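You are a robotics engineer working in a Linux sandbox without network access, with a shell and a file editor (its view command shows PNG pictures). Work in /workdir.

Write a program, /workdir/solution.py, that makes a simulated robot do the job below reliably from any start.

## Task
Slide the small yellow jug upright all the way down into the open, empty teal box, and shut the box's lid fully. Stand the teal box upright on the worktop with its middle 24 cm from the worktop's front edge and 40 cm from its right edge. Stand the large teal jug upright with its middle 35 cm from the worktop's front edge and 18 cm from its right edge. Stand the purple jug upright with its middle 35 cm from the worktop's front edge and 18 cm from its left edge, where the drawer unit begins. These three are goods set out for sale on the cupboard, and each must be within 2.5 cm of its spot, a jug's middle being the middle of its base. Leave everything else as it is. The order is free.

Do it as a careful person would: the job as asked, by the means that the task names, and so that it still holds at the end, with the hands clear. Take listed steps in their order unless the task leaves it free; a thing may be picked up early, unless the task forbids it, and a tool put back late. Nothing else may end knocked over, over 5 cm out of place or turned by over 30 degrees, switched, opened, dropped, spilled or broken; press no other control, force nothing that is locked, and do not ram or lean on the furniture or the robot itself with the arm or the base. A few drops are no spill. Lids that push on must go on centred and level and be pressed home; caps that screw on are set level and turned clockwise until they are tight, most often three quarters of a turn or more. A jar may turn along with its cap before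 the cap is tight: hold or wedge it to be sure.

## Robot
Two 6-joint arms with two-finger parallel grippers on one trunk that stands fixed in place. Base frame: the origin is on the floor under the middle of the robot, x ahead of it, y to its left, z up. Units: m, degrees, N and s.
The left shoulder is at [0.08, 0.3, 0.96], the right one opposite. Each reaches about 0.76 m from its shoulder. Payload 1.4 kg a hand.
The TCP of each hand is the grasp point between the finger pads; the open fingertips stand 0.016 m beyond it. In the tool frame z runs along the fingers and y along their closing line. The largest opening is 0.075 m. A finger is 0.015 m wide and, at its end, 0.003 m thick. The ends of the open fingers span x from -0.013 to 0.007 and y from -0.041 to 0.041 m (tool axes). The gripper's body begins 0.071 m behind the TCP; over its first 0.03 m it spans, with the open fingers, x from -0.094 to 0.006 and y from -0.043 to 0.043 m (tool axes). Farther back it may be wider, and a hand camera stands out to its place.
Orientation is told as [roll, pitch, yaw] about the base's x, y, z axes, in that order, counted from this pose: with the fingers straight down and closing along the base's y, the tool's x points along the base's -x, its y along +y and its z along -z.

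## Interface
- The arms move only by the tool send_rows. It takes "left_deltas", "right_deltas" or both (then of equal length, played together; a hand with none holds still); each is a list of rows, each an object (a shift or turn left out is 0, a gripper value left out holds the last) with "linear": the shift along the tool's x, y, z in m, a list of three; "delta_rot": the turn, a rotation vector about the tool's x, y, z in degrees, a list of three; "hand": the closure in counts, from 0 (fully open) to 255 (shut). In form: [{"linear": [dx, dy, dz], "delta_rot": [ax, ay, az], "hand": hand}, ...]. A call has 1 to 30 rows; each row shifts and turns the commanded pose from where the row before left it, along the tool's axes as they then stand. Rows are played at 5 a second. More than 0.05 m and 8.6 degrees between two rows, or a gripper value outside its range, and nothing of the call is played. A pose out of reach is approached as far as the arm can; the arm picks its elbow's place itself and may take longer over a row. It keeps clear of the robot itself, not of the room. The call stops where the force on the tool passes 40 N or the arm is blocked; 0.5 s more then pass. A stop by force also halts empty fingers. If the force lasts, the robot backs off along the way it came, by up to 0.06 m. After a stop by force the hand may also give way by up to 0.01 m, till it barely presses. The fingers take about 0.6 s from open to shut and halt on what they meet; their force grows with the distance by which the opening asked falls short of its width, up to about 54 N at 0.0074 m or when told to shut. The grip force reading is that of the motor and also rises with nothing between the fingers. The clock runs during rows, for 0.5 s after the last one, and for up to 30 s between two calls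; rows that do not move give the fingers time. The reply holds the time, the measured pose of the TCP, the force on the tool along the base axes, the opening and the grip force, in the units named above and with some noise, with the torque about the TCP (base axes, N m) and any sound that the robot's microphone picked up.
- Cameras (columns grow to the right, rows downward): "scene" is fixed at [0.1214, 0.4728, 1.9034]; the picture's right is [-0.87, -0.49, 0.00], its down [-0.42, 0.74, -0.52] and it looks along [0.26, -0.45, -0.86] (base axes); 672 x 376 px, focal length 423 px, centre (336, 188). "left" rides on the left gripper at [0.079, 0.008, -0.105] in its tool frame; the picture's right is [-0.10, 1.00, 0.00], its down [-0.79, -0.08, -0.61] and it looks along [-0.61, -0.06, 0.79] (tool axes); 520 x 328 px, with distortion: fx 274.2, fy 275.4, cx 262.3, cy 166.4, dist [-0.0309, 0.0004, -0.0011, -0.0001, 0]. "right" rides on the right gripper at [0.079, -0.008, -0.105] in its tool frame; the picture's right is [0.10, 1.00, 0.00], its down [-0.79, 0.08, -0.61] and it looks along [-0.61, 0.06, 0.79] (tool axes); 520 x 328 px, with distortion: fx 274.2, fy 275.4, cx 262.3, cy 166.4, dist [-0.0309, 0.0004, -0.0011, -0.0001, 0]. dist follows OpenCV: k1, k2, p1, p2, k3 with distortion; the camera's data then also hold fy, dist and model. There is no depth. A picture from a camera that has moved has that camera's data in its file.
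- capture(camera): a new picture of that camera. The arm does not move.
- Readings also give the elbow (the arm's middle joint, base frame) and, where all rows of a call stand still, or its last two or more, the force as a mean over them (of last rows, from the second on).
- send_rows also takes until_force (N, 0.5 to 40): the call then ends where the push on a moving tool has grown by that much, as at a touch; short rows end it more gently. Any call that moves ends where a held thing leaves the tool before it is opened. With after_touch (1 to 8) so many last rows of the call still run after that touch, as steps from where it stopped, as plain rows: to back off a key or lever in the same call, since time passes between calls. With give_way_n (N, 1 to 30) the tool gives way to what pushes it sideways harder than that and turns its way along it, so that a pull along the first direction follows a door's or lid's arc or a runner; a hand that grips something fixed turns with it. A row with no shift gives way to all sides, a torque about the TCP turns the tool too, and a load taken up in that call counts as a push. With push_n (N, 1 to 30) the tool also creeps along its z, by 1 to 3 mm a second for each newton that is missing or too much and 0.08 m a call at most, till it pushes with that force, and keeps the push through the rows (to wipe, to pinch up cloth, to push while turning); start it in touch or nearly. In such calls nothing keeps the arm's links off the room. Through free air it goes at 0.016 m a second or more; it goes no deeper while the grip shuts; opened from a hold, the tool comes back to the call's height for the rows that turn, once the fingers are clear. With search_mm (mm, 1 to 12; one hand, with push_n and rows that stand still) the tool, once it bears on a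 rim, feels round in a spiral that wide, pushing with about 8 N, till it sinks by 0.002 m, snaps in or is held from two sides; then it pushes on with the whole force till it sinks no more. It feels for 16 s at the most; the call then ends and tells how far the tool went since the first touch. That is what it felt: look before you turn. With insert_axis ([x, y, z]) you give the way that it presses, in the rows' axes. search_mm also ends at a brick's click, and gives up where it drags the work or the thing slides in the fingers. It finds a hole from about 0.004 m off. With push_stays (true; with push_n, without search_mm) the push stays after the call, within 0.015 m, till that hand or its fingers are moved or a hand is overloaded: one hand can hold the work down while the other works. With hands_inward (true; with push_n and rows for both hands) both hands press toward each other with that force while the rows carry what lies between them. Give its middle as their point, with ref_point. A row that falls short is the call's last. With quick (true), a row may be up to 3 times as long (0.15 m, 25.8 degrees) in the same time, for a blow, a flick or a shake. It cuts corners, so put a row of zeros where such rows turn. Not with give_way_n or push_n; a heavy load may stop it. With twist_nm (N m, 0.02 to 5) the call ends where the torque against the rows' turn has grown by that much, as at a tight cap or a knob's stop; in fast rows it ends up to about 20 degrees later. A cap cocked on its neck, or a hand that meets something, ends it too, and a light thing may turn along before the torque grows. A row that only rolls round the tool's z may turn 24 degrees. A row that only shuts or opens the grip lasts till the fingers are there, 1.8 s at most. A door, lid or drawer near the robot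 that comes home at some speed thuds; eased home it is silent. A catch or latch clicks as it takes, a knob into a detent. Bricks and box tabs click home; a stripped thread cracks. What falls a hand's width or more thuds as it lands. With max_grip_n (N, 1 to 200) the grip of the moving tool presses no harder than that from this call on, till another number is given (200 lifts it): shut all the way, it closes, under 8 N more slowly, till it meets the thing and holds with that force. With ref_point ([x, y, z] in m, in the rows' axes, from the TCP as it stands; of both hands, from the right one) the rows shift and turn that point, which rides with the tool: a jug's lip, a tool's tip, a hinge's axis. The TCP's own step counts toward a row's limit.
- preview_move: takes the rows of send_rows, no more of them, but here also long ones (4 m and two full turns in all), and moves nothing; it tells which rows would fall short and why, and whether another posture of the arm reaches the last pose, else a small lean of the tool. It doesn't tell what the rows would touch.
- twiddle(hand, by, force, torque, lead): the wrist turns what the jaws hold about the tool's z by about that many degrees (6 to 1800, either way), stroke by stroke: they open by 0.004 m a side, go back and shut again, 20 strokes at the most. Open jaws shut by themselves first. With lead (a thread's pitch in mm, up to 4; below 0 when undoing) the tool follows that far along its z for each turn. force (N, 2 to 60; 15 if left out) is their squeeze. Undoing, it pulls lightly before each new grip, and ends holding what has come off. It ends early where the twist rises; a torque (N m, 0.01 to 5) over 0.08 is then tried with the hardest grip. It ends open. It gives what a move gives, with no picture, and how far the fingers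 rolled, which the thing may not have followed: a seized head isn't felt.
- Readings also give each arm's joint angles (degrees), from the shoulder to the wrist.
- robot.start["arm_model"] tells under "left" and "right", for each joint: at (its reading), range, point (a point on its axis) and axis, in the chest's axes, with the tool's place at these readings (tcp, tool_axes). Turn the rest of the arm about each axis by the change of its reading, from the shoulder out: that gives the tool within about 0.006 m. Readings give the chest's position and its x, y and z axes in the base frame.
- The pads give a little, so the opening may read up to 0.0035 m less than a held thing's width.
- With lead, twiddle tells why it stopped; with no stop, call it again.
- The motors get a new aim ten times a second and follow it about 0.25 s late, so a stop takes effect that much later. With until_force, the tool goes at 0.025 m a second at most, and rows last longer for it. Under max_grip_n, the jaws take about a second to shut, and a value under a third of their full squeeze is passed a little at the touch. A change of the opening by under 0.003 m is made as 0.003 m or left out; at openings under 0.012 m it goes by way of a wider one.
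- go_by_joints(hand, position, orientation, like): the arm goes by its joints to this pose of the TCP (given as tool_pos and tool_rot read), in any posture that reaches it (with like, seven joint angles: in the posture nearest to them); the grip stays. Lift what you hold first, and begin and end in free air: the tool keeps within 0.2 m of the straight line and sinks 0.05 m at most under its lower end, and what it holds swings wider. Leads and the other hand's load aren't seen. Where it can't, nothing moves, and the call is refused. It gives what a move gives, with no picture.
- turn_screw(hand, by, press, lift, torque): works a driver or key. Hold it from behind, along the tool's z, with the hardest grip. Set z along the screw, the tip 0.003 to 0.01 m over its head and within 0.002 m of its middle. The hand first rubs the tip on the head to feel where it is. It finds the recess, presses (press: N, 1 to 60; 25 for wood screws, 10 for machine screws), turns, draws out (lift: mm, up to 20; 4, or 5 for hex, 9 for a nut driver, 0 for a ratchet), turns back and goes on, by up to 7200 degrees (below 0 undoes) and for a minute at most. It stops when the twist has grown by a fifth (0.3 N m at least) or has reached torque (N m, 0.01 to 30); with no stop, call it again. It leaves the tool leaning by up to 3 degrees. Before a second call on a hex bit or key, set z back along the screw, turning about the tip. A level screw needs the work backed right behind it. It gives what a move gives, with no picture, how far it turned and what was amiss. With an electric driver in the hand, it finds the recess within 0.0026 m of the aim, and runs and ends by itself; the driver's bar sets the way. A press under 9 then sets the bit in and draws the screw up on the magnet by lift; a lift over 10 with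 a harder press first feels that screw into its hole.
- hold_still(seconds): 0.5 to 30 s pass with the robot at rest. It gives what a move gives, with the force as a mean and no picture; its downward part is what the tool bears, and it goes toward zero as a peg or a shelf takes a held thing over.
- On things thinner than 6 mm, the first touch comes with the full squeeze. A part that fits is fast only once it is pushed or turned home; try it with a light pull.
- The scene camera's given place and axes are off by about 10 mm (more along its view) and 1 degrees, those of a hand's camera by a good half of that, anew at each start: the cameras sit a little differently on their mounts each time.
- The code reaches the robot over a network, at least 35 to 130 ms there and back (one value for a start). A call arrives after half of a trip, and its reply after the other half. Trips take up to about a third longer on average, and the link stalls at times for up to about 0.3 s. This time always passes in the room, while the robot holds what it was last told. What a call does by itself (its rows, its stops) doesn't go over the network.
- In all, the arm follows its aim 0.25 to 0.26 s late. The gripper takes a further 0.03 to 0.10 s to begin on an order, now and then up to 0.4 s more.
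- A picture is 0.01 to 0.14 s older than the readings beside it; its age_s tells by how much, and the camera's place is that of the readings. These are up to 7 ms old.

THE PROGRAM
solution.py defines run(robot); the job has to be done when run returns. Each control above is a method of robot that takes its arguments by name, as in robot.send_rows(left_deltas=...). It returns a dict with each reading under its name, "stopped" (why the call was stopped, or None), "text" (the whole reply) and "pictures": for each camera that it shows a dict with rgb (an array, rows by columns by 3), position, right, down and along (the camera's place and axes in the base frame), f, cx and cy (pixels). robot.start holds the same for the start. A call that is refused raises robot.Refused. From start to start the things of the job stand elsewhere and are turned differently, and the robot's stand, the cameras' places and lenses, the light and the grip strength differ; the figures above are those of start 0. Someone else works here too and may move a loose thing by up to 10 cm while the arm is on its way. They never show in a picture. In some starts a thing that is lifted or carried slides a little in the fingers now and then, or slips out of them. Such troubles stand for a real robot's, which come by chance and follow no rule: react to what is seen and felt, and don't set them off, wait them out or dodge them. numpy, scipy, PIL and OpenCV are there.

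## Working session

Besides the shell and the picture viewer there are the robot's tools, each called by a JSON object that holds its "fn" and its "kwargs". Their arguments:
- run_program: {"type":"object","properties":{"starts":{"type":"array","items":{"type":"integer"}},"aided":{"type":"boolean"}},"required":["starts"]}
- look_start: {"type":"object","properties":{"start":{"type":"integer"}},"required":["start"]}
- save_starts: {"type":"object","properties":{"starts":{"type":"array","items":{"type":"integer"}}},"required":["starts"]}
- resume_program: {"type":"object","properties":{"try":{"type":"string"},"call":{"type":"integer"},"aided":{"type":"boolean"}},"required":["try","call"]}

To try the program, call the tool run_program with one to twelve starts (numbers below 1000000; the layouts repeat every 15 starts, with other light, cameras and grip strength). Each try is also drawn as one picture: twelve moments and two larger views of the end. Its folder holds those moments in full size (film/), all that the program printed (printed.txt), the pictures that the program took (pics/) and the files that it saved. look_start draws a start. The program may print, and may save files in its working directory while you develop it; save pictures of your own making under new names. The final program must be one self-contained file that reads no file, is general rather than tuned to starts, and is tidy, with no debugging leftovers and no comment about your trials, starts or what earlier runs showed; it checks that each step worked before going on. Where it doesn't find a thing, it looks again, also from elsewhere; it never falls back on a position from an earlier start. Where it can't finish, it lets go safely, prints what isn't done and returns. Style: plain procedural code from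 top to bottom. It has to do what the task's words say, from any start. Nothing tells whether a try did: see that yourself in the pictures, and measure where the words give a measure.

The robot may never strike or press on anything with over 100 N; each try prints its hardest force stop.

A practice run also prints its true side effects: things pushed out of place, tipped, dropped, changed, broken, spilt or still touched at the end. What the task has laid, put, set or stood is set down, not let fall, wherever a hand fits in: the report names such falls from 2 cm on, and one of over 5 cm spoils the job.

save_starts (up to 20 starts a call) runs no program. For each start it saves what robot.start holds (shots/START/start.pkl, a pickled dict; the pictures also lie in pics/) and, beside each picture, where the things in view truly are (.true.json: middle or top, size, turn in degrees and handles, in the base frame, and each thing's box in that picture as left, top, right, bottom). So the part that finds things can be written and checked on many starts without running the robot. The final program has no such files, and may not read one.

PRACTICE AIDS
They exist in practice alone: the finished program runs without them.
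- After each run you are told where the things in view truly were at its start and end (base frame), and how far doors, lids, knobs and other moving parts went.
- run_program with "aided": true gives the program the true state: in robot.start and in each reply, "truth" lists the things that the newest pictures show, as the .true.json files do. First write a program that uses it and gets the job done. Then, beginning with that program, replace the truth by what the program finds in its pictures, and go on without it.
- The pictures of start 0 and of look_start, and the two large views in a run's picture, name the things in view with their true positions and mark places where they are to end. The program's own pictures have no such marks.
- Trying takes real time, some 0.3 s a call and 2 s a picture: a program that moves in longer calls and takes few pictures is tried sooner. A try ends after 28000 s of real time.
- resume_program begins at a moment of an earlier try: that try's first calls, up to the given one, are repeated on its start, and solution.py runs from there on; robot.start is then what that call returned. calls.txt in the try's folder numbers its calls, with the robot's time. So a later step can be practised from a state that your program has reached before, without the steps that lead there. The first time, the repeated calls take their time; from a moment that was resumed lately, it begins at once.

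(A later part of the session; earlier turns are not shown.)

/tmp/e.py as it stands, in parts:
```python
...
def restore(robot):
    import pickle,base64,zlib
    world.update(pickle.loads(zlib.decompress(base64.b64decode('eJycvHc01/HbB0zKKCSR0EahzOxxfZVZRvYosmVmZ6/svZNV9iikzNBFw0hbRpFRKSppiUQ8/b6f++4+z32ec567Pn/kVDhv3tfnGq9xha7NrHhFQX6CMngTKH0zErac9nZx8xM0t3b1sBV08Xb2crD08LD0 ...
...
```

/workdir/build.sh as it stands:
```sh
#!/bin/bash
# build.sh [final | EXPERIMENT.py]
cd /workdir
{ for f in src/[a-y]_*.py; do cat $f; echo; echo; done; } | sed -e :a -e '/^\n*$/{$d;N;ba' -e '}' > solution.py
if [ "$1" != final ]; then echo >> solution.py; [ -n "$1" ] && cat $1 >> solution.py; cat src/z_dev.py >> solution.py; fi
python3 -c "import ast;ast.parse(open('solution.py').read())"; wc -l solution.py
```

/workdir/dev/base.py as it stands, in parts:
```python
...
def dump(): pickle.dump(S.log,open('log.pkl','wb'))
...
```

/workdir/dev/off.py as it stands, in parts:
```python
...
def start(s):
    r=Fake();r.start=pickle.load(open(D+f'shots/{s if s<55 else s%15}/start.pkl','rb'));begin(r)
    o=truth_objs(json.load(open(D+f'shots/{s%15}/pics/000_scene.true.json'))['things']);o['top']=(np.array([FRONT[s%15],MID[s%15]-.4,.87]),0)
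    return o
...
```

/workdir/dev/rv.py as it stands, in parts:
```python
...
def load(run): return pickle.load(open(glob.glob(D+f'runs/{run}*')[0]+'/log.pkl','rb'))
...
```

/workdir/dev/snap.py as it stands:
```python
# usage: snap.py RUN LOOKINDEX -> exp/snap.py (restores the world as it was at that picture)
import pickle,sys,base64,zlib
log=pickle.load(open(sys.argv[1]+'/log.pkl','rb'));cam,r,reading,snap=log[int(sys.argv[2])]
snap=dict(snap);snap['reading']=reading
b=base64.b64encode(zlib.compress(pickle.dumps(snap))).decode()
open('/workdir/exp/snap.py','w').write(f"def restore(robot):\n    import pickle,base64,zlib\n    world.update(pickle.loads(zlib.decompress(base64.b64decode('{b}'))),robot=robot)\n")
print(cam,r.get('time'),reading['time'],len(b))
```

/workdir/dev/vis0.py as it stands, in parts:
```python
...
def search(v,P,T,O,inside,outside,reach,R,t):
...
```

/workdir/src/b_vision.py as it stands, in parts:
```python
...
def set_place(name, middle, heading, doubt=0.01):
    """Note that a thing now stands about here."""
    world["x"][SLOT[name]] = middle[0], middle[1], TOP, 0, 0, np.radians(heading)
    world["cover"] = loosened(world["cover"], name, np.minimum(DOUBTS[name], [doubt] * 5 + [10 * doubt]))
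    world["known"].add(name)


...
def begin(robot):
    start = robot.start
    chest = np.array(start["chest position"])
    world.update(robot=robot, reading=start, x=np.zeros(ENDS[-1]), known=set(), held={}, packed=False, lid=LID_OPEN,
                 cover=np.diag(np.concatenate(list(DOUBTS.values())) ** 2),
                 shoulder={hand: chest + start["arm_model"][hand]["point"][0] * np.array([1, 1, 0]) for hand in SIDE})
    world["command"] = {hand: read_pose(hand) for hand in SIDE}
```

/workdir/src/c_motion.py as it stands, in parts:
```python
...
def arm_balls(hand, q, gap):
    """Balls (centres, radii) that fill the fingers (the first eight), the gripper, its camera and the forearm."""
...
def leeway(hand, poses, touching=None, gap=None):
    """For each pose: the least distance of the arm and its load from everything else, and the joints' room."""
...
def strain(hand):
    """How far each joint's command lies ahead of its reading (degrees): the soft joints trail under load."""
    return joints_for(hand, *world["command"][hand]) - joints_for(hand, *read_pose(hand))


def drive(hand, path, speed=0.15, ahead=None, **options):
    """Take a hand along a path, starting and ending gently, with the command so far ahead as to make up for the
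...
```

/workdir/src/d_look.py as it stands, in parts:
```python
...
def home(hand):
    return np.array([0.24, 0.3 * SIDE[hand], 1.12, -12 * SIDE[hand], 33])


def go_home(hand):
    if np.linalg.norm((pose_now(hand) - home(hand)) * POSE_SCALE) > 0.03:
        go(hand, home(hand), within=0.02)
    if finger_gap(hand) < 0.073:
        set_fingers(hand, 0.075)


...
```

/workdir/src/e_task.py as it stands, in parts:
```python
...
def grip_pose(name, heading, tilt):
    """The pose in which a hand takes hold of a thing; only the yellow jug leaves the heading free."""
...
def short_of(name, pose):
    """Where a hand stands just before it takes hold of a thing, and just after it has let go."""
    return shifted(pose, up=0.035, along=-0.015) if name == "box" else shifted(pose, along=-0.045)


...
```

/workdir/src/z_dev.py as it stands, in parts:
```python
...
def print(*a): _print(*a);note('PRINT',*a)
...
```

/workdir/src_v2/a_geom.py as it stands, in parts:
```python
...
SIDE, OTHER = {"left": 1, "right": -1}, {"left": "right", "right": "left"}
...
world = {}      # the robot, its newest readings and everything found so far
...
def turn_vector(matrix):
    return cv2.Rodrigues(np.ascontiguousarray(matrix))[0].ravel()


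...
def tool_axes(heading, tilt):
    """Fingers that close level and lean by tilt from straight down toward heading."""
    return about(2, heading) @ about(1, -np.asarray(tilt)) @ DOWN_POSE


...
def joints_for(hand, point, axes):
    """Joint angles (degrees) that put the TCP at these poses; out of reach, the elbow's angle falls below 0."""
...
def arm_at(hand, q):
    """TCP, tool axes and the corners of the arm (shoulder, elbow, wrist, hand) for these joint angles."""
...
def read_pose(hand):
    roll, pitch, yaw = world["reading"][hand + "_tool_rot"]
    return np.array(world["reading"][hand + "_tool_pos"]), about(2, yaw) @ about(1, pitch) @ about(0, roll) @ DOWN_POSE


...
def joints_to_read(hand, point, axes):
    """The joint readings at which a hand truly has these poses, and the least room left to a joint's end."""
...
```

```bash
cd /workdir; python3 dev/snap.py runs/016_start110 17; cat > exp/e8.py <<'EOF'
def run(robot):
    restore(robot)
    g=grip_pose('purple',0,62);s=short_of('purple',g)
    print(joints_to_read('right',s[:3],tool_axes(*s[3:])),strain('right'))
    drive('right',[s],0.12)
    r=world['reading']
    print({k:v for k,v in r.items() if 'reach' in k},r['right_joint angles'],joints_for('right',*read_pose('right')))
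    for h in SIDE: go_home(h)
    def pv(hand,P):
        q=joints_to_read(hand,P[:3],tool_axes(*P[3:]))[0];p,A,_=arm_at(hand,q);p0,A0=world['command'][hand]
        r=robot.preview_move(**{hand+'_deltas':[{'linear':((p-p0)@A0).tolist(),'delta_rot':np.degrees(turn_vector(A0.T@A)).tolist()}]})
        print(hand,P.round(3),q.round(0),{k:v for k,v in r.items() if k not in('text','pictures')} if P is g else r['text'][:260])
    pv('right',g);pv('right',s);pv('left',g);pv('left',s)
    for x,t in ((0.338,68),(0.30,62),(0.28,62),(0.26,62),(0.28,55)): pv('left',np.array([x,0.27,0.952,0,t]))
EOF
cat exp/snap.py exp/e8.py > /tmp/e.py; ./build.sh /tmp/e.py
```

```text
right None 99.3 51524
1632 solution.py
```

{"fn": "resume_program", "kwargs": {"try": "016_start110", "call": 51, "aided": true}}

```text
start 110: the program ran to its end; ended at 106 s after 11 calls; force stops 0; side effects: none; picture: runs/017_start110/film.png
truly, at the start (base frame, m): small vacuum jug middle [0.539, -0.25, 0.945], turned -28.0 degrees; small jug box middle [0.578, 0.146, 0.966], turned -180.0 degrees; store cupboard worktop top [0.598, -0.1, 0.87], turned -90.0 degrees; small jug box lid middle [0.578, 0.058, 1.103], turned to 133.6 degrees (shut 0.0, open 170.0); large vacuum jug middle [0.437, -0.402, 0.972], turned -180.0 degrees; medium vacuum jug middle [0.394, 0.19, 0.957], turned -180.0 degrees; medium jug lid middle [0.41, 0.19, 1.04], turned 180.0 degrees; large jug lid middle [0.453, -0.402, 1.07], turned 180.0 degrees; small jug lid middle [0.525, -0.242, 1.015], turned -28.0 degrees
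truly, at the end (base frame, m): small vacuum jug middle [0.449, -0.372, 0.945], turned 10.0 degrees; small jug box middle [0.578, 0.146, 0.966], turned -180.0 degrees; store cupboard worktop top [0.598, -0.1, 0.87], turned -90.0 degrees; small jug box lid middle [0.578, 0.058, 1.103], turned to 133.6 degrees (shut 0.0, open 170.0); large vacuum jug middle [0.653, -0.325, 0.972], turned -157.0 degrees; medium vacuum jug middle [0.394, 0.19, 0.957], turned -180.0 degrees; medium jug lid middle [0.41, 0.19, 1.04], turned 180.0 degrees; small jug lid middle [0.433, -0.375, 1.015], turned 10.0 degrees; large jug lid middle [0.668, -0.319, 1.07], turned -157.0 degrees
truly, parts that move: small jug box lid turns from 0 (shut) to 170 (open) degrees: 133.6 at the start, 133.6 to 133.6 on the way, 133.6 at the end
.09, 0.15], 'yaw': 10.0, 'tilt': 0, 'foot_top_z': [0.87, 1.02]}, {'name': 'small jug box', 'centre': [0.578, 0.146, 0.966], 'size': [0.147, 0.105, 0.193], 'yaw': -180.0, 'tilt': 0, 'foot_top_z': [0.87, 1.063]}, {'name': 'store cupboard worktop', 'top': [0.598, -0.1, 0.87], 'size': [0.792, 0.56], 'yaw': -90.0}, {'name': 'small jug box lid', 'centre': [0.578, 0.058, 1.103], 'handles': [[0.505, 0.04, 1.121]], 'moves': 'turns', 'axis': [1.0, 0.0, 0.0], 'pivot': [0.578, 0.094, 1.063], 'now': 133.6, 'shut_open': [0.0, 170.0]}, {'name': 'large vacuum jug', 'centre': [0.653, -0.325, 0.972], 'size': [0.147, 0.114, 0.205], 'yaw': -157.0, 'tilt': 0, 'foot_top_z': [0.87, 1.075]}, {'name': 'medium vacuum jug', 'centre': [0.394, 0.19, 0.957], 'size': [0.134, 0.102, 0.175], 'yaw': -180.0, 'tilt': 0, 'foot_top_z': [0.87, 1.045]}, {'name': 'medium jug lid', 'centre': [0.41, 0.19, 1.04], 'size': [0.072, 0.072, 0.016], 'yaw': 180.0, 'tilt': 0, 'foot_top_z': [1.032, 1.048]}, {'name':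 'small jug lid', 'centre': [0.433, -0.375, 1.015], 'size': [0.064, 0.064, 0.016], 'yaw': 10.0, 'tilt': 0, 'foot_top_z': [1.007, 1.023]}, {'name': 'large jug lid', 'centre': [0.668, -0.319, 1.07], 'size': [0.079, 0.079, 0.016], 'yaw': -157.0, 'tilt': 0, 'foot_top_z': [1.062, 1.078]}]}
left [ 0.301  0.182  0.973  3.    62.   ] [-48. -37. 135.  32. -43. -30.] every row is in reach
left [ 0.338  0.27   0.952  0.    68.   ] [-12. -48. 150.   9. -11.  -4.] every row is in reach
left [ 0.3    0.27   0.952  0.    62.   ] [-15. -58. 147.  29. -13.  -6.] every row is in reach
left [ 0.28   0.27   0.952  0.    62.   ] [-18. -66. 147.  36. -16.  -8.] left hand would fall short: row 1 (row 1: the arm would meet the robot's body; short by 0.054 m and 10.0 degrees; no clear posture reaches the last pose from here; it does with the tool turned by [7.0, 0.0, 13.0] degrees about the base axes)
left [ 0.26   0.27   0.952  0.    62.   ] [-23. -73. 147.  44. -20. -10.] left hand would fall short: row 1 (row 1: the arm would meet the robot's body; short by 0.059 m and 11.0 degrees; no clear posture reaches the last pose from here; it does with the tool turned by [5.0, -11.0, 9.0] degrees about the base axes)
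left [ 0.28   0.27   0.952  0.    55.   ] [-15. -57. 142.  40. -12.  -8.] left hand would fall short: row 1 (row 1: the arm would meet the robot's body; short by 0.042 m and 6.0 degrees; no clear posture reaches the last pose from here; it does with the tool turned by [0.0, 15.0, 0.0] degrees about the base axes)
```

```bash
cd /workdir; cut -c1-520 runs/017_start110/printed.txt | head -6; python3 - <<'EOF'
import pickle
s=pickle.load(open('shots/5/start.pkl','rb'));print(s['arm_model']['left']); print(s['chest position'])
EOF
```

```text
(array([75.2532, 43.6786, 45.6018, 63.1653, 55.6005, 60.7742]), np.float64(24.74675487060297)) [ 0.2604  0.7734 -0.8648  0.3047  0.3852 -0.2507]
{} [75.2, 43.8, 0.0, 58.8, 49.5, 145.5, 60.1] [75.2585 43.7302 45.1228 63.3621 55.4822 60.132 ]
right [ 0.341  0.184  0.952  3.    62.   ] [71. 46. 47. 54. 53. 54.] {'stopped': None, 'right hand would fall short': 'row 1 (row 1: the arm would meet the other arm; short by 0.007 m and 0.0 degrees; no clear posture reaches the last pose from here; it does with the tool turned by [0.0, 15.0, 1.0] degrees about the base axes)', 'truth': [{'name': 'small vacuum jug', 'centre': [0.449, -0.372, 0.945], 'size': [0.123, 0.09, 0.15], 'yaw': 10.0, 'tilt': 0, 'foot_top_z': [0.87, 1.02]}, {'name': 'small jug box', 'centre'
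right [ 0.301  0.182  0.973  3.    62.   ] [75. 44. 46. 63. 56. 61.] every row is in reach
left [ 0.341  0.184  0.952  3.    62.   ] [-39. -28. 137.  16. -36. -22.] {'stopped': None, 'every row is in reach': '', 'truth': [{'name': 'small vacuum jug', 'centre': [0.449, -0.372, 0.945], 'size': [0.123, 0.09, 0.15], 'yaw': 10.0, 'tilt': 0, 'foot_top_z': [0.87, 1.02]}, {'name': 'small jug box', 'centre': [0.578, 0.146, 0.966], 'size': [0.147, 0.105, 0.193], 'yaw': -180.0, 'tilt': 0, 'foot_top_z': [0.87, 1.063]}, {'name': 'store cupboard worktop', 'top': [0.598, -0.1, 0.87], 'size': [0.792, 0.56], 'yaw': -90.0
left [ 0.301  0.182  0.973  3.    62.   ] [-48. -37. 135.  32. -43. -30.] every row is in reach
{'at': [0.13, 4.79, 0.0, 87.4, 87.59, 90.27, -0.32], 'range': [[-148.0, 173.0], [-88.0, 118.0], [0.0, 0.0], [2.0, 175.0], [-88.0, 88.0], [2.0, 178.0], [-118.0, 118.0]], 'point': [[0.06, 0.3, -0.0409], [0.08, 0.2999, 0.0], [0.08, 0.2999, 0.0], [0.1021, 0.2999, 0.2631], [0.3492, 0.2993, 0.3137], [0.389, 0.2992, 0.2398], [0.3496, 0.2995, 0.2044]], 'axis': [[0.0, 0.0, -1.0], [0.0024, 1.0, 0.0], [0.0, 0.0, 0.0], [0.0024, 1.0, 0.0], [0.0024, 1.0, 0.0], [1.0, -0.0024, 0.0038], [-0.0038, -0.0047, 1.0]], 'slides': [False, False, False, False, False, False, False], 'tcp': [0.3061, 0.3004, 0.0732], 'tool_axes': [[-1.0, 0.0079, -0.0038], [0.0079, 1.0, 0.0047], [0.0038, 0.0047, -1.0]]}
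[-0.0001, 0.0001, 0.9601]
```

```bash
cd /workdir; cat > dev/ev.sh <<'EOF'
#!/bin/bash
# short course of a run: grips, releases, truths at those, prints
awk '/^  #/{g=$6; sub(/\/.*/,"",g); sub(/g/,"",g); f=$6; sub(/.*\//,"",f); h=substr($3,1,1); held=(f>20); if(held!=was[h]||$0~/reach|thud|stopp|left the|slip/){s=$0; sub(/ S-?[0-9].*/,"",s); print s}; was[h]=held} /PRINT|Trace|Error/{print}' $1/log.txt | cut -c1-${2:-170}
EOF
chmod +x dev/ev.sh; for s in 107 116; do dev/ev.sh runs/016_start$s; echo; done
```

```text
  #25 t29 r3 (0.412,-0.399,0.966,-0.0,61.8) F-3,0,-0 g11.8/51 
  #29 t37 r3 (0.636,-0.284,0.966,8.8,62.2) F1,-0,-0 g75.0/0 
  #43 t55 r3 (0.543,-0.173,1.021,10.2,45.5) F-3,-1,0 g62.5/51 
  #52 t68 r3 (0.447,-0.382,1.022,-39.0,45.2) F-2,0,-0 g74.5/0 
  #66 t87 l3 (0.573,0.146,1.050,0.3,58.0) F-1,0,-0 g2.5/51 
  #73 t98 l3 (0.434,-0.072,1.051,-0.4,58.1) F2,-3,2 g30.5/0 
  #88 t117 r3 (0.444,-0.380,1.017,-29.9,44.9) F-0,1,1 g63.0/51 
  #98 t130 r3 (0.444,-0.379,1.017,29.3,44.3) F-1,1,-1 g75.0/0 
  #109 t144 r3 (0.443,-0.379,1.019,19.6,45.3) F1,-1,2 g62.5/50 
  #118 t156 r3 (0.445,-0.381,1.019,-38.3,44.3) F-0,-0,-0 g74.5/0 
  #130 t172 r3 (0.443,-0.382,1.018,15.0,54.3) F0,-1,2 g62.8/51 
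  #147 t202 r3 (0.447,-0.126,1.049,-0.2,50.5) F-2,-1,0 g67.8/0  T:ye(0.439,-0.123,0.873,-4,t0) T:lid=132.3
  #161 t225 l3 (0.439,-0.076,1.052,2.1,65.2) F-1,1,1 g2.5/50 
  #170 t237 l3 (0.593,-0.003,1.053,0.8,64.5) F3,-3,2 g30.5/0 
  #181 t264 r11 (0.586,-0.026,1.074,16.2,74.3) F-3,-2,2 g0.0/0  thud T:lid=-0.0
  #194 t281 l3 (0.437,0.300,0.952,0.3,62.5) F-3,-1,-0 g11.8/51 
  #199 t289 l3 (0.642,0.172,0.950,1.2,61.9) F0,0,1 g75.0/0 
PRINT Done.

  #25 t31 r3 (0.393,-0.397,0.964,-0.1,61.7) F-1,0,-0 g11.9/55 
  #29 t39 r3 (0.640,-0.325,0.964,-0.5,61.7) F-2,-0,-0 g74.5/0 
  #39 t54 r3 (0.529,-0.190,1.021,0.2,45.2) F-1,0,1 g62.6/54 
  #48 t68 r3 (0.443,-0.380,1.020,-39.4,45.6) F1,1,1 g74.5/0 
  #64 t89 l3 (0.556,0.062,1.050,0.1,57.9) F-6,3,-1 g2.4/56 
  #71 t99 l3 (0.437,-0.072,1.051,-0.0,58.0) F-0,0,-0 g30.4/0 
  #84 t118 r3 (0.443,-0.381,1.019,-29.7,45.2) F1,0,3 g63.0/55 
  #94 t131 r3 (0.449,-0.378,1.021,39.2,44.0) F-2,2,-2 g74.9/0 
  #108 t148 r3 (0.445,-0.380,1.016,29.7,44.5) F1,-1,-0 g62.6/54 
  #116 t160 r3 (0.451,-0.379,1.016,-38.5,44.0) F-2,0,-1 g74.5/0 
  #130 t178 r3 (0.450,-0.381,1.018,14.8,54.0) F1,-1,3 g62.6/55 
  #147 t208 r3 (0.481,-0.128,1.047,0.5,49.5) F-1,1,0 g67.2/0  T:ye(0.473,-0.127,0.873,-176,t0) T:lid=166.6
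  #163 t232 r3 (0.440,-0.077,1.050,0.4,57.9) F-2,-2,-0 g2.4/55 
  #172 t243 r3 (0.591,-0.050,1.051,0.5,57.7) F-1,-1,-0 g30.4/0 
  #184 t270 r11 (0.588,-0.069,1.073,15.9,74.6) F1,0,4 g0.3/0  thud T:lid=-0.0
  #199 t290 l3 (0.375,0.219,0.952,0.0,61.9) F-1,-0,-0 g11.5/54 
  #202 t298 l3 (0.640,0.120,0.953,0.4,61.9) F1,-0,-0 g74.9/0 
PRINT Done.
```

```bash
cd /workdir; for s in 107 116; do grep '^LOOK' runs/016_start$s/log.txt | sed -n 20,36p | sed 's/T:[btl][a-z]*[(=][^ ]*//g; s/T:yl[^ ]*//g' | cut -c1-150; echo; done
```

```text
LOOK 14 r te51/82 ye40/66 to14/100 |
LOOK 15 r te70/80 pu46/87 ye82/89 bo63/100 to33/103 | ye(0.448,-0.382,0.870,11,t0) T:ye(0.447,-0.381,0.870,11,t0) 
LOOK 16 s te89/95 pu68/74 ye83/88 bo94/90 to92/98 |
LOOK 17 l te56/90 pu30/88 bo54/87 to17/100 |
LOOK 18 l bo30/100 |
LOOK 19 l pu69/73 bo79/86 to33/103 | bo(0.450,-0.125,0.870,-0,t0)  
LOOK 20 s te90/96 pu68/74 ye38/88 bo81/77 to90/102 |
LOOK 21 r te37/100 ye75/80 to14/100 | ye(0.446,-0.381,0.870,132,t0)
LOOK 22 r te72/89 ye37/61 | ye(0.446,-0.381,0.870,12,t0)
LOOK 23 r te49/68 pu55/71 ye84/89 bo69/87 to38/100 | ye(0.445,-0.379,0.870,71,t0) T:ye(0.445,-0.379,0.870,70,t0) 
LOOK 24 s te90/96 pu67/73 ye38/90 bo82/78 to90/102 |
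LOOK 25 r te51/91 ye73/78 bo64/97 to40/100 |
LOOK 26 r te54/89 ye38/60 to26/100 |
LOOK 27 r te58/76 pu48/80 ye84/89 bo67/87 to37/100 | ye(0.447,-0.382,0.870,14,t0) T:ye(0.447,-0.381,0.870,12,t0) 
LOOK 28 s te90/96 pu67/73 ye38/88 bo81/77 to89/101 |
LOOK 29 l te32/60 ye36/95 bo78/80 to26/100 |
LOOK 30 r te57/89 ye72/77 bo45/100 to35/100 |

LOOK 14 r te36/80 ye30/49 to16/100 | te(0.719,-0.326,0.870,-180,t0)
LOOK 15 r te38/66 pu47/84 ye69/79 bo57/92 to51/102 | ye(0.449,-0.383,0.870,-166,t0) T:ye(0.445,-0.383,0.870,-166,t0) 
LOOK 16 s te88/94 ye78/83 to90/100 |
LOOK 17 l te30/88 bo43/91 to23/100 |
LOOK 18 l bo27/100 |
LOOK 19 l pu79/84 bo60/82 to51/100 | bo(0.453,-0.125,0.870,-0,t0)  
LOOK 20 s te90/96 pu52/59 ye76/81 to80/101 |
LOOK 21 r te50/100 ye64/73 to11/85 | ye(0.446,-0.382,0.870,123,t0)
LOOK 22 r te45/100 ye30/50 | ye(0.446,-0.382,0.870,-168,t0)
LOOK 23 r te41/80 pu49/79 ye74/87 bo66/89 to50/89 | ye(0.449,-0.379,0.870,-99,t0) T:ye(0.448,-0.379,0.870,-97,t0) 
LOOK 24 s te90/96 pu52/59 ye64/68 to80/100 |
LOOK 25 r te39/80 pu59/88 ye56/62 bo66/99 to52/100 | te(0.718,-0.326,0.870,-174,t0)
LOOK 26 r te37/71 ye27/44 bo27/63 to19/100 |
LOOK 27 r te44/80 pu46/82 ye69/80 bo65/89 to51/100 | ye(0.454,-0.380,0.870,-167,t0) T:ye(0.453,-0.379,0.870,-164,t0) 
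LOOK 28 s te89/95 pu53/60 ye76/81 to80/100 |
LOOK 29 l te29/58 ye34/100 bo79/84 to29/97 | te(0.718,-0.326,0.870,-180,t0)
LOOK 30 r te62/90 ye63/72 bo53/98 to30/100 | te(0.718,-0.326,0.870,168,t0)
```

```bash
cd /workdir; cat > dev/jumps.py <<'EOF'
# truth changes of things that were not being held, and held things that slid
import sys,glob,re,numpy as np
for a in sys.argv[1:]:
  for r in sorted(glob.glob(f'/workdir/runs/{a}*')):
    last={};out=[];held=False;n=0
    for line in open(r+'/log.txt'):
        m=re.match(r'  #(\d+) .* g([\d.]+)/(\d+)',line)
        was=held
        if m: n=m[1];held=int(m[3])>20
        for k,v in re.findall(r'T:(te|pu|ye|bo)\(([^)]*)\)',line):
            p=np.array([float(t.strip('t')) for t in v.split(',')])
            if k in last and m and not(held or was) and (np.linalg.norm(p[:2]-last[k][:2])>0.006 or p[4]>3): out.append(f'#{n}:{k}{last[k][:2]}->{p}')
            last[k]=p
    print(r[-12:],*out[:5])
EOF
python3 dev/jumps.py 016; grep -h "right.*#\|T:ye" runs/016_start113/log.txt | sed -n 1,40p | cut -c1-150
```

```text
016_start106
016_start107
016_start108
016_start109
016_start110
016_start111
016_start112
016_start113
016_start114
016_start115
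016_start116
016_start117
  #2 t2 l6 (0.238,0.300,0.997,-0.3,11.4) F2,1,1 g74.9/0  T:ye(0.524,-0.120,0.870,-31,t0) T:pu(0.514,0.263,0.870,-180,t0) T:te(0.472,-0.335,0.870,-180,
LOOK 8 s te66/70 pu44/72 ye80/85 bo26/68 | te(0.477,-0.342,0.870,-180,t0) pu(0.524,0.267,0.870,-180,t0) ye(0.532,-0.123,0.870,-180,t0) bo(0.529,0.071,
  #44 t59 r4 (0.514,-0.127,1.018,9.9,42.3) F-4,-2,-4 g63.0/58  T:ye(0.514,-0.124,0.868,-31,t3) S-0.1,-0.2,-1.7,-1.2,0.0,-0.2
  #45 t60 r1 (0.518,-0.127,1.025,10.1,43.3) F-9,-4,-8 g63.0/59  T:ye(0.518,-0.122,0.876,-31,t2) S0.0,-0.6,-1.8,-2.5,0.1,0.0
  #46 t60 r1 (0.521,-0.124,1.032,10.3,44.6) F5,2,-2 g63.0/59  T:ye(0.523,-0.119,0.884,-30,t0) S0.1,-0.8,-1.1,-3.3,0.4,0.2
  #47 t64 r17 (0.453,-0.351,1.032,48.9,44.0) F-3,2,-6 g63.0/59  T:ye(0.457,-0.347,0.882,8,t3) S-0.1,-0.3,-1.6,-0.8,-1.9,-0.4
  #48 t66 r5 (0.447,-0.338,1.030,49.3,44.3) F5,-2,-0 g63.0/59  T:ye(0.448,-0.333,0.883,8,t0) S0.2,-1.5,-0.5,-1.4,-1.2,0.3
  #50 t68 r5 (0.445,-0.340,1.016,49.3,43.8) F4,-3,5 g63.0/59  T:ye(0.446,-0.335,0.869,8,t1) S0.0,-0.2,1.0,-1.3,-0.2,0.0
LOOK 15 r te71/79 ye82/93 bo79/91 to43/100 | ye(0.446,-0.340,0.870,9,t0) T:ye(0.446,-0.336,0.870,8,t0) T:yl(0.446,-0.336,1.015,8,t0)
  #88 t122 r4 (0.439,-0.339,1.021,4.8,49.1) F-3,1,-5 g62.7/59  T:ye(0.441,-0.335,0.869,8,t1) S-0.1,0.1,-1.1,0.6,-0.6,0.2
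  #89 t122 r1 (0.435,-0.339,1.022,4.9,47.6) F-4,1,-5 g62.7/59  T:ye(0.435,-0.333,0.868,8,t3) S-0.0,-0.4,-1.1,-1.3,-0.5,0.1
  #91 t124 r1 (0.441,-0.340,1.027,5.0,49.4) F-1,-0,-5 g62.7/60  T:ye(0.443,-0.335,0.875,8,t1) S0.1,-1.4,-1.3,-3.1,-0.1,0.2
LOOK 24 r te37/86 ye46/92 | pu(0.513,0.261,0.870,-180,t0) ye(0.439,-0.339,0.877,6,t1) T:ye(0.443,-0.335,0.875,8,t1) T:yl(0.444,-0.336,1.022,8,t1)
  #94 t136 r29 (0.425,-0.128,1.238,5.6,57.7) F-5,-3,-10 g62.7/58  T:ye(0.435,-0.119,1.084,9,t7) S-0.2,0.1,-2.7,-2.7,0.8,0.4
LOOK 26 r te23/79 ye42/82 | te(0.716,-0.229,0.870,-162,t0) ye(0.443,-0.123,1.089,7,t7) T:ye(0.436,-0.119,1.084,9,t7) T:yl(0.427,-0.120,1.234,9,t7)
  #97 t139 r4 (0.435,-0.131,1.224,4.4,57.1) F4,3,2 g62.7/59  T:ye(0.445,-0.123,1.069,8,t6) S-0.1,-1.1,-1.6,-3.5,1.0,-0.1
  #98 t140 r1 (0.432,-0.134,1.228,4.6,58.1) F1,2,-1 g62.7/59  T:ye(0.443,-0.126,1.074,9,t8) S0.1,-0.6,-2.5,-2.8,1.2,-0.0
LOOK 28 r ye44/86 | te(0.716,-0.229,0.870,-168,t0) ye(0.451,-0.131,1.080,6,t7) T:ye(0.443,-0.126,1.074,9,t8) T:yl(0.434,-0.126,1.224,9,t8)
  #104 t145 r9 (0.434,-0.129,1.184,4.8,57.2) F4,3,3 g62.7/59  T:ye(0.445,-0.125,1.028,9,t7) S0.0,-1.3,-1.3,-3.3,0.6,0.2
  #105 t149 r14 (0.435,-0.131,1.072,4.8,51.2) F3,2,0 g62.7/59  T:ye(0.438,-0.127,0.920,9,t1) S-0.0,-1.5,-0.6,-3.5,0.7,0.4
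  #106 t152 r11 (0.448,-0.130,1.042,4.6,45.5) F-4,-1,-3 g62.7/59  T:ye(0.443,-0.124,0.885,9,t5) T:lid=129.6 S-0.3,0.5,-1.6,-1.9,0.2,0.3
  #108 t154 r3 (0.448,-0.130,1.043,4.8,45.7) F3,2,3 g65.3/0  T:ye(0.440,-0.122,0.873,8,t0) T:lid=170.0 S-0.1,-0.0,0.1,0.0,-0.3,0.3
LOOK 30 r te78/83 pu72/77 bo66/87 to56/102 | T:ye(0.439,-0.122,0.873,8,t0) T:bo(0.455,-0.124,0.870,4,t0) T:yl(0.439,-0.123,1.018,8,t0) T:lid=133.1
```

```bash
cd /workdir; cat > exp/e9.py <<'EOF'
def run(robot):
    import pickle
    begin(robot)
    for hand,side in SIDE.items():
        drive(hand, [np.array([0.24, 0.3 * side, 1.0, 0, 12]),home(hand)], 0.2)
    rng=np.random.default_rng(1);out=[]
    while len(out)<900:
        hand='left' if len(out)%2 else 'right';s=SIDE[hand]
        P=np.array([0.18,-0.3,0.93,-80,10])+rng.random(5)*[0.3,0.85,0.35,160,65]
        if rng.random()<0.5: P[2]=0.93+0.12*rng.random()
        P[[1,3]]*=s
        q,room=joints_to_read(hand,P[:3],tool_axes(*P[3:]))
        if room<1: continue
        p,A,_=arm_at(hand,q);p0,A0=world['command'][hand]
        r=robot.preview_move(**{hand+'_deltas':[{'linear':((p-p0)@A0).tolist(),'delta_rot':np.degrees(turn_vector(A0.T@A)).tolist()}]})
        out.append((hand,P,q,r['text'][:330]))
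    pickle.dump((out,{k:v for k,v in world['reading'].items() if k!='pictures'}),open('pv.pkl','wb'))
EOF
./build.sh exp/e9.py
```

```text
1632 solution.py
```

{"fn": "run_program", "kwargs": {"starts": [5], "aided": true}}

```text
start 5: the program ran to its end; ended at 71 s after 902 calls; force stops 0; side effects: none; picture: runs/018_start5/film.png
truly, at the start (base frame, m): small vacuum jug middle [0.539, -0.25, 0.945], turned -28.0 degrees; small jug box middle [0.578, 0.146, 0.966], turned -180.0 degrees; store cupboard worktop top [0.598, -0.1, 0.87], turned -90.0 degrees; small jug box lid middle [0.578, 0.058, 1.103], turned to 133.6 degrees (shut 0.0, open 170.0); large vacuum jug middle [0.437, -0.402, 0.972], turned -180.0 degrees; medium vacuum jug middle [0.394, 0.19, 0.957], turned -180.0 degrees; medium jug lid middle [0.41, 0.19, 1.04], turned 180.0 degrees; large jug lid middle [0.453, -0.402, 1.07], turned 180.0 degrees; small jug lid middle [0.525, -0.242, 1.015], turned -28.0 degrees
truly, at the end (base frame, m): small vacuum jug middle [0.539, -0.25, 0.945], turned -28.0 degrees; small jug box middle [0.578, 0.146, 0.966], turned -180.0 degrees; store cupboard worktop top [0.598, -0.1, 0.87], turned -90.0 degrees; small jug box lid middle [0.578, 0.058, 1.103], turned to 133.6 degrees (shut 0.0, open 170.0); large vacuum jug middle [0.437, -0.402, 0.972], turned -180.0 degrees; medium vacuum jug middle [0.394, 0.19, 0.957], turned -180.0 degrees; medium jug lid middle [0.41, 0.19, 1.04], turned 180.0 degrees; large jug lid middle [0.453, -0.402, 1.07], turned 180.0 degrees; small jug lid middle [0.525, -0.242, 1.015], turned -28.0 degrees
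truly, parts that move: small jug box lid turns from 0 (shut) to 170 (open) degrees: 133.6 at the start, 133.6 to 133.6 on the way, 133.6 at the end
```

```bash
cd /workdir/dev; cat > pv.py <<'EOF'
from off import *
import re,collections
out,reading=pickle.load(open(D+'runs/018_start5/pv.pkl','rb'))
start(5);world['reading']=reading;set_place('top',(0.6,-0.5),0)
def why(t):
    m=re.search(r'row 1: ([^;]*);',t);return m[1] if m else 'ok'
W=np.array([why(o[3]) for o in out]);print(collections.Counter(W))
G=np.array([leeway(h,P[None],gap=0.075)[0][0] for h,P,q,t in out])
for w in set(W): print(w,np.percentile(G[W==w],[0,10,25,50,75,90,100]).round(3),'free',np.sum(G[W==w]>0.008))
if len(sys.argv)>1:
  k=0
  for (h,P,q,t),w,g in zip(out,W,G):
    if w!='ok' and g>0.008 and k<int(sys.argv[1]):
        k+=1;s=SIDE[h];c,r=arm_balls(h,q,0.075);print(h[0],(P*[1,s,1,s,1]).round(2),q.round(0),'cam',(c[13]*[1,s,1]).round(2),'wrist',(c[16]*[1,s,1]).round(2),f'{g:.3f}',w[-12:],re.search(r'short by ([\d.]+)',t)[1],'P' if 'another posture' in t and 'no clear' not in t else '')
EOF
python3 pv.py 45
```

```text
Counter({np.str_('ok'): 882, np.str_('the arm would meet the other arm'): 9, np.str_("the arm would meet the robot's body"): 9})
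ok [-0.058  0.055  0.113  0.158  0.184  0.223  0.33 ] free 864
the arm would meet the other arm [-0.022  0.003  0.011  0.016  0.028  0.028  0.03 ] free 8
the arm would meet the robot's body [0.084 0.11  0.124 0.164 0.177 0.179 0.181] free 9
l [  0.3   -0.27   1.01 -77.97  52.15] [-65.  47.  31.  51.  10.   8.] cam [ 0.27 -0.14  1.01] wrist [ 0.25 -0.12  1.19] 0.011 he other arm 0.014 
r [  0.19  -0.16   0.96 -14.5   23.34] [77. 47. 28. 94. 21. 60.] cam [ 0.08 -0.14  1.03] wrist [ 0.16 -0.14  1.21] 0.020 he other arm 0.003 
r [ 0.24  0.29  0.94 14.27 37.02] [ 10. -47. 133.  59.  14.  20.] cam [0.12 0.26 0.97] wrist [0.14 0.29 1.16] 0.181 robot's body 0.036 
r [  0.19  -0.22   0.97 -69.58  31.54] [77. 42. 40. 67.  4.  6.] cam [ 0.15 -0.1   1.01] wrist [ 0.16 -0.13  1.19] 0.016 he other arm 0.021 
l [  0.29  -0.28   0.94 -31.53  59.94] [-76.  49.  46.  34. -37. -26.] cam [ 0.18 -0.21  0.93] wrist [ 0.17 -0.16  1.11] 0.028 he other arm 0.048 
r [  0.2   -0.17   0.95 -14.89  22.89] [76. 51. 24. 94. 20. 59.] cam [ 0.09 -0.14  1.02] wrist [ 0.18 -0.15  1.2 ] 0.030 he other arm 0.013 
r [  0.23  -0.2    0.98 -20.71  35.2 ] [77. 50. 21. 87. 29. 51.] cam [ 0.11 -0.15  1.02] wrist [ 0.16 -0.15  1.21] 0.015 he other arm 0.028 
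r [  0.23  -0.28   0.94 -66.19  50.76] [75. 41. 55. 33.  7.  5.] cam [ 0.18 -0.16  0.95] wrist [ 0.18 -0.13  1.13] 0.028 he other arm 0.017 
l [ 0.2   0.34  0.94 27.87 16.78] [ 17. -36. 124.  75.  -3. -10.] cam [0.1  0.29 1.02] wrist [0.17 0.34 1.18] 0.164 robot's body 0.013 
l [ 0.26  0.28  0.98  3.57 50.66] [-15. -57. 132.  56. -14. -12.] cam [0.12 0.27 0.99] wrist [0.1  0.29 1.17] 0.178 robot's body 0.02 
l [  0.21   0.21   0.94 -35.76  21.31] [-31. -33. 123.  69.   2.   4.] cam [0.12 0.27 1.01] wrist [0.17 0.23 1.18] 0.148 robot's body 0.005 
l [  0.2    0.14   0.98 -32.64  53.16] [-67. -52. 132.  52. -27. -22.] cam [0.09 0.21 0.98] wrist [0.08 0.24 1.17] 0.084 robot's body 0.022 
r [ 0.24  0.32  0.98 45.52 72.9 ] [ 49. -30. 131.  95.  72. 106.] cam [0.15 0.23 0.93] wrist [0.15 0.2  1.14] 0.124 robot's body 0.04 P
r [  0.2   -0.18   0.99 -67.43  22.23] [74. 47. 23. 88.  3.  6.] cam [ 0.16 -0.07  1.06] wrist [ 0.18 -0.13  1.23] 0.009 he other arm 0.015 
r [ 0.22  0.28  0.94 17.11 35.92] [ 19. -49. 131.  67.  20.  30.] cam [0.1  0.25 0.98] wrist [0.13 0.28 1.17] 0.165 robot's body 0.025 
r [ 0.25  0.32  0.97 26.52 53.32] [ 17. -58. 135.  58.  33.  29.] cam [0.13 0.26 0.97] wrist [0.1  0.29 1.16] 0.177 robot's body 0.032 
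l [ 0.22  0.45  0.95 52.37 56.15] [ 33. -56. 142.  39. -16. -11.] cam [0.14 0.35 0.95] wrist [0.1  0.33 1.13] 0.117 robot's body 0.065 
```

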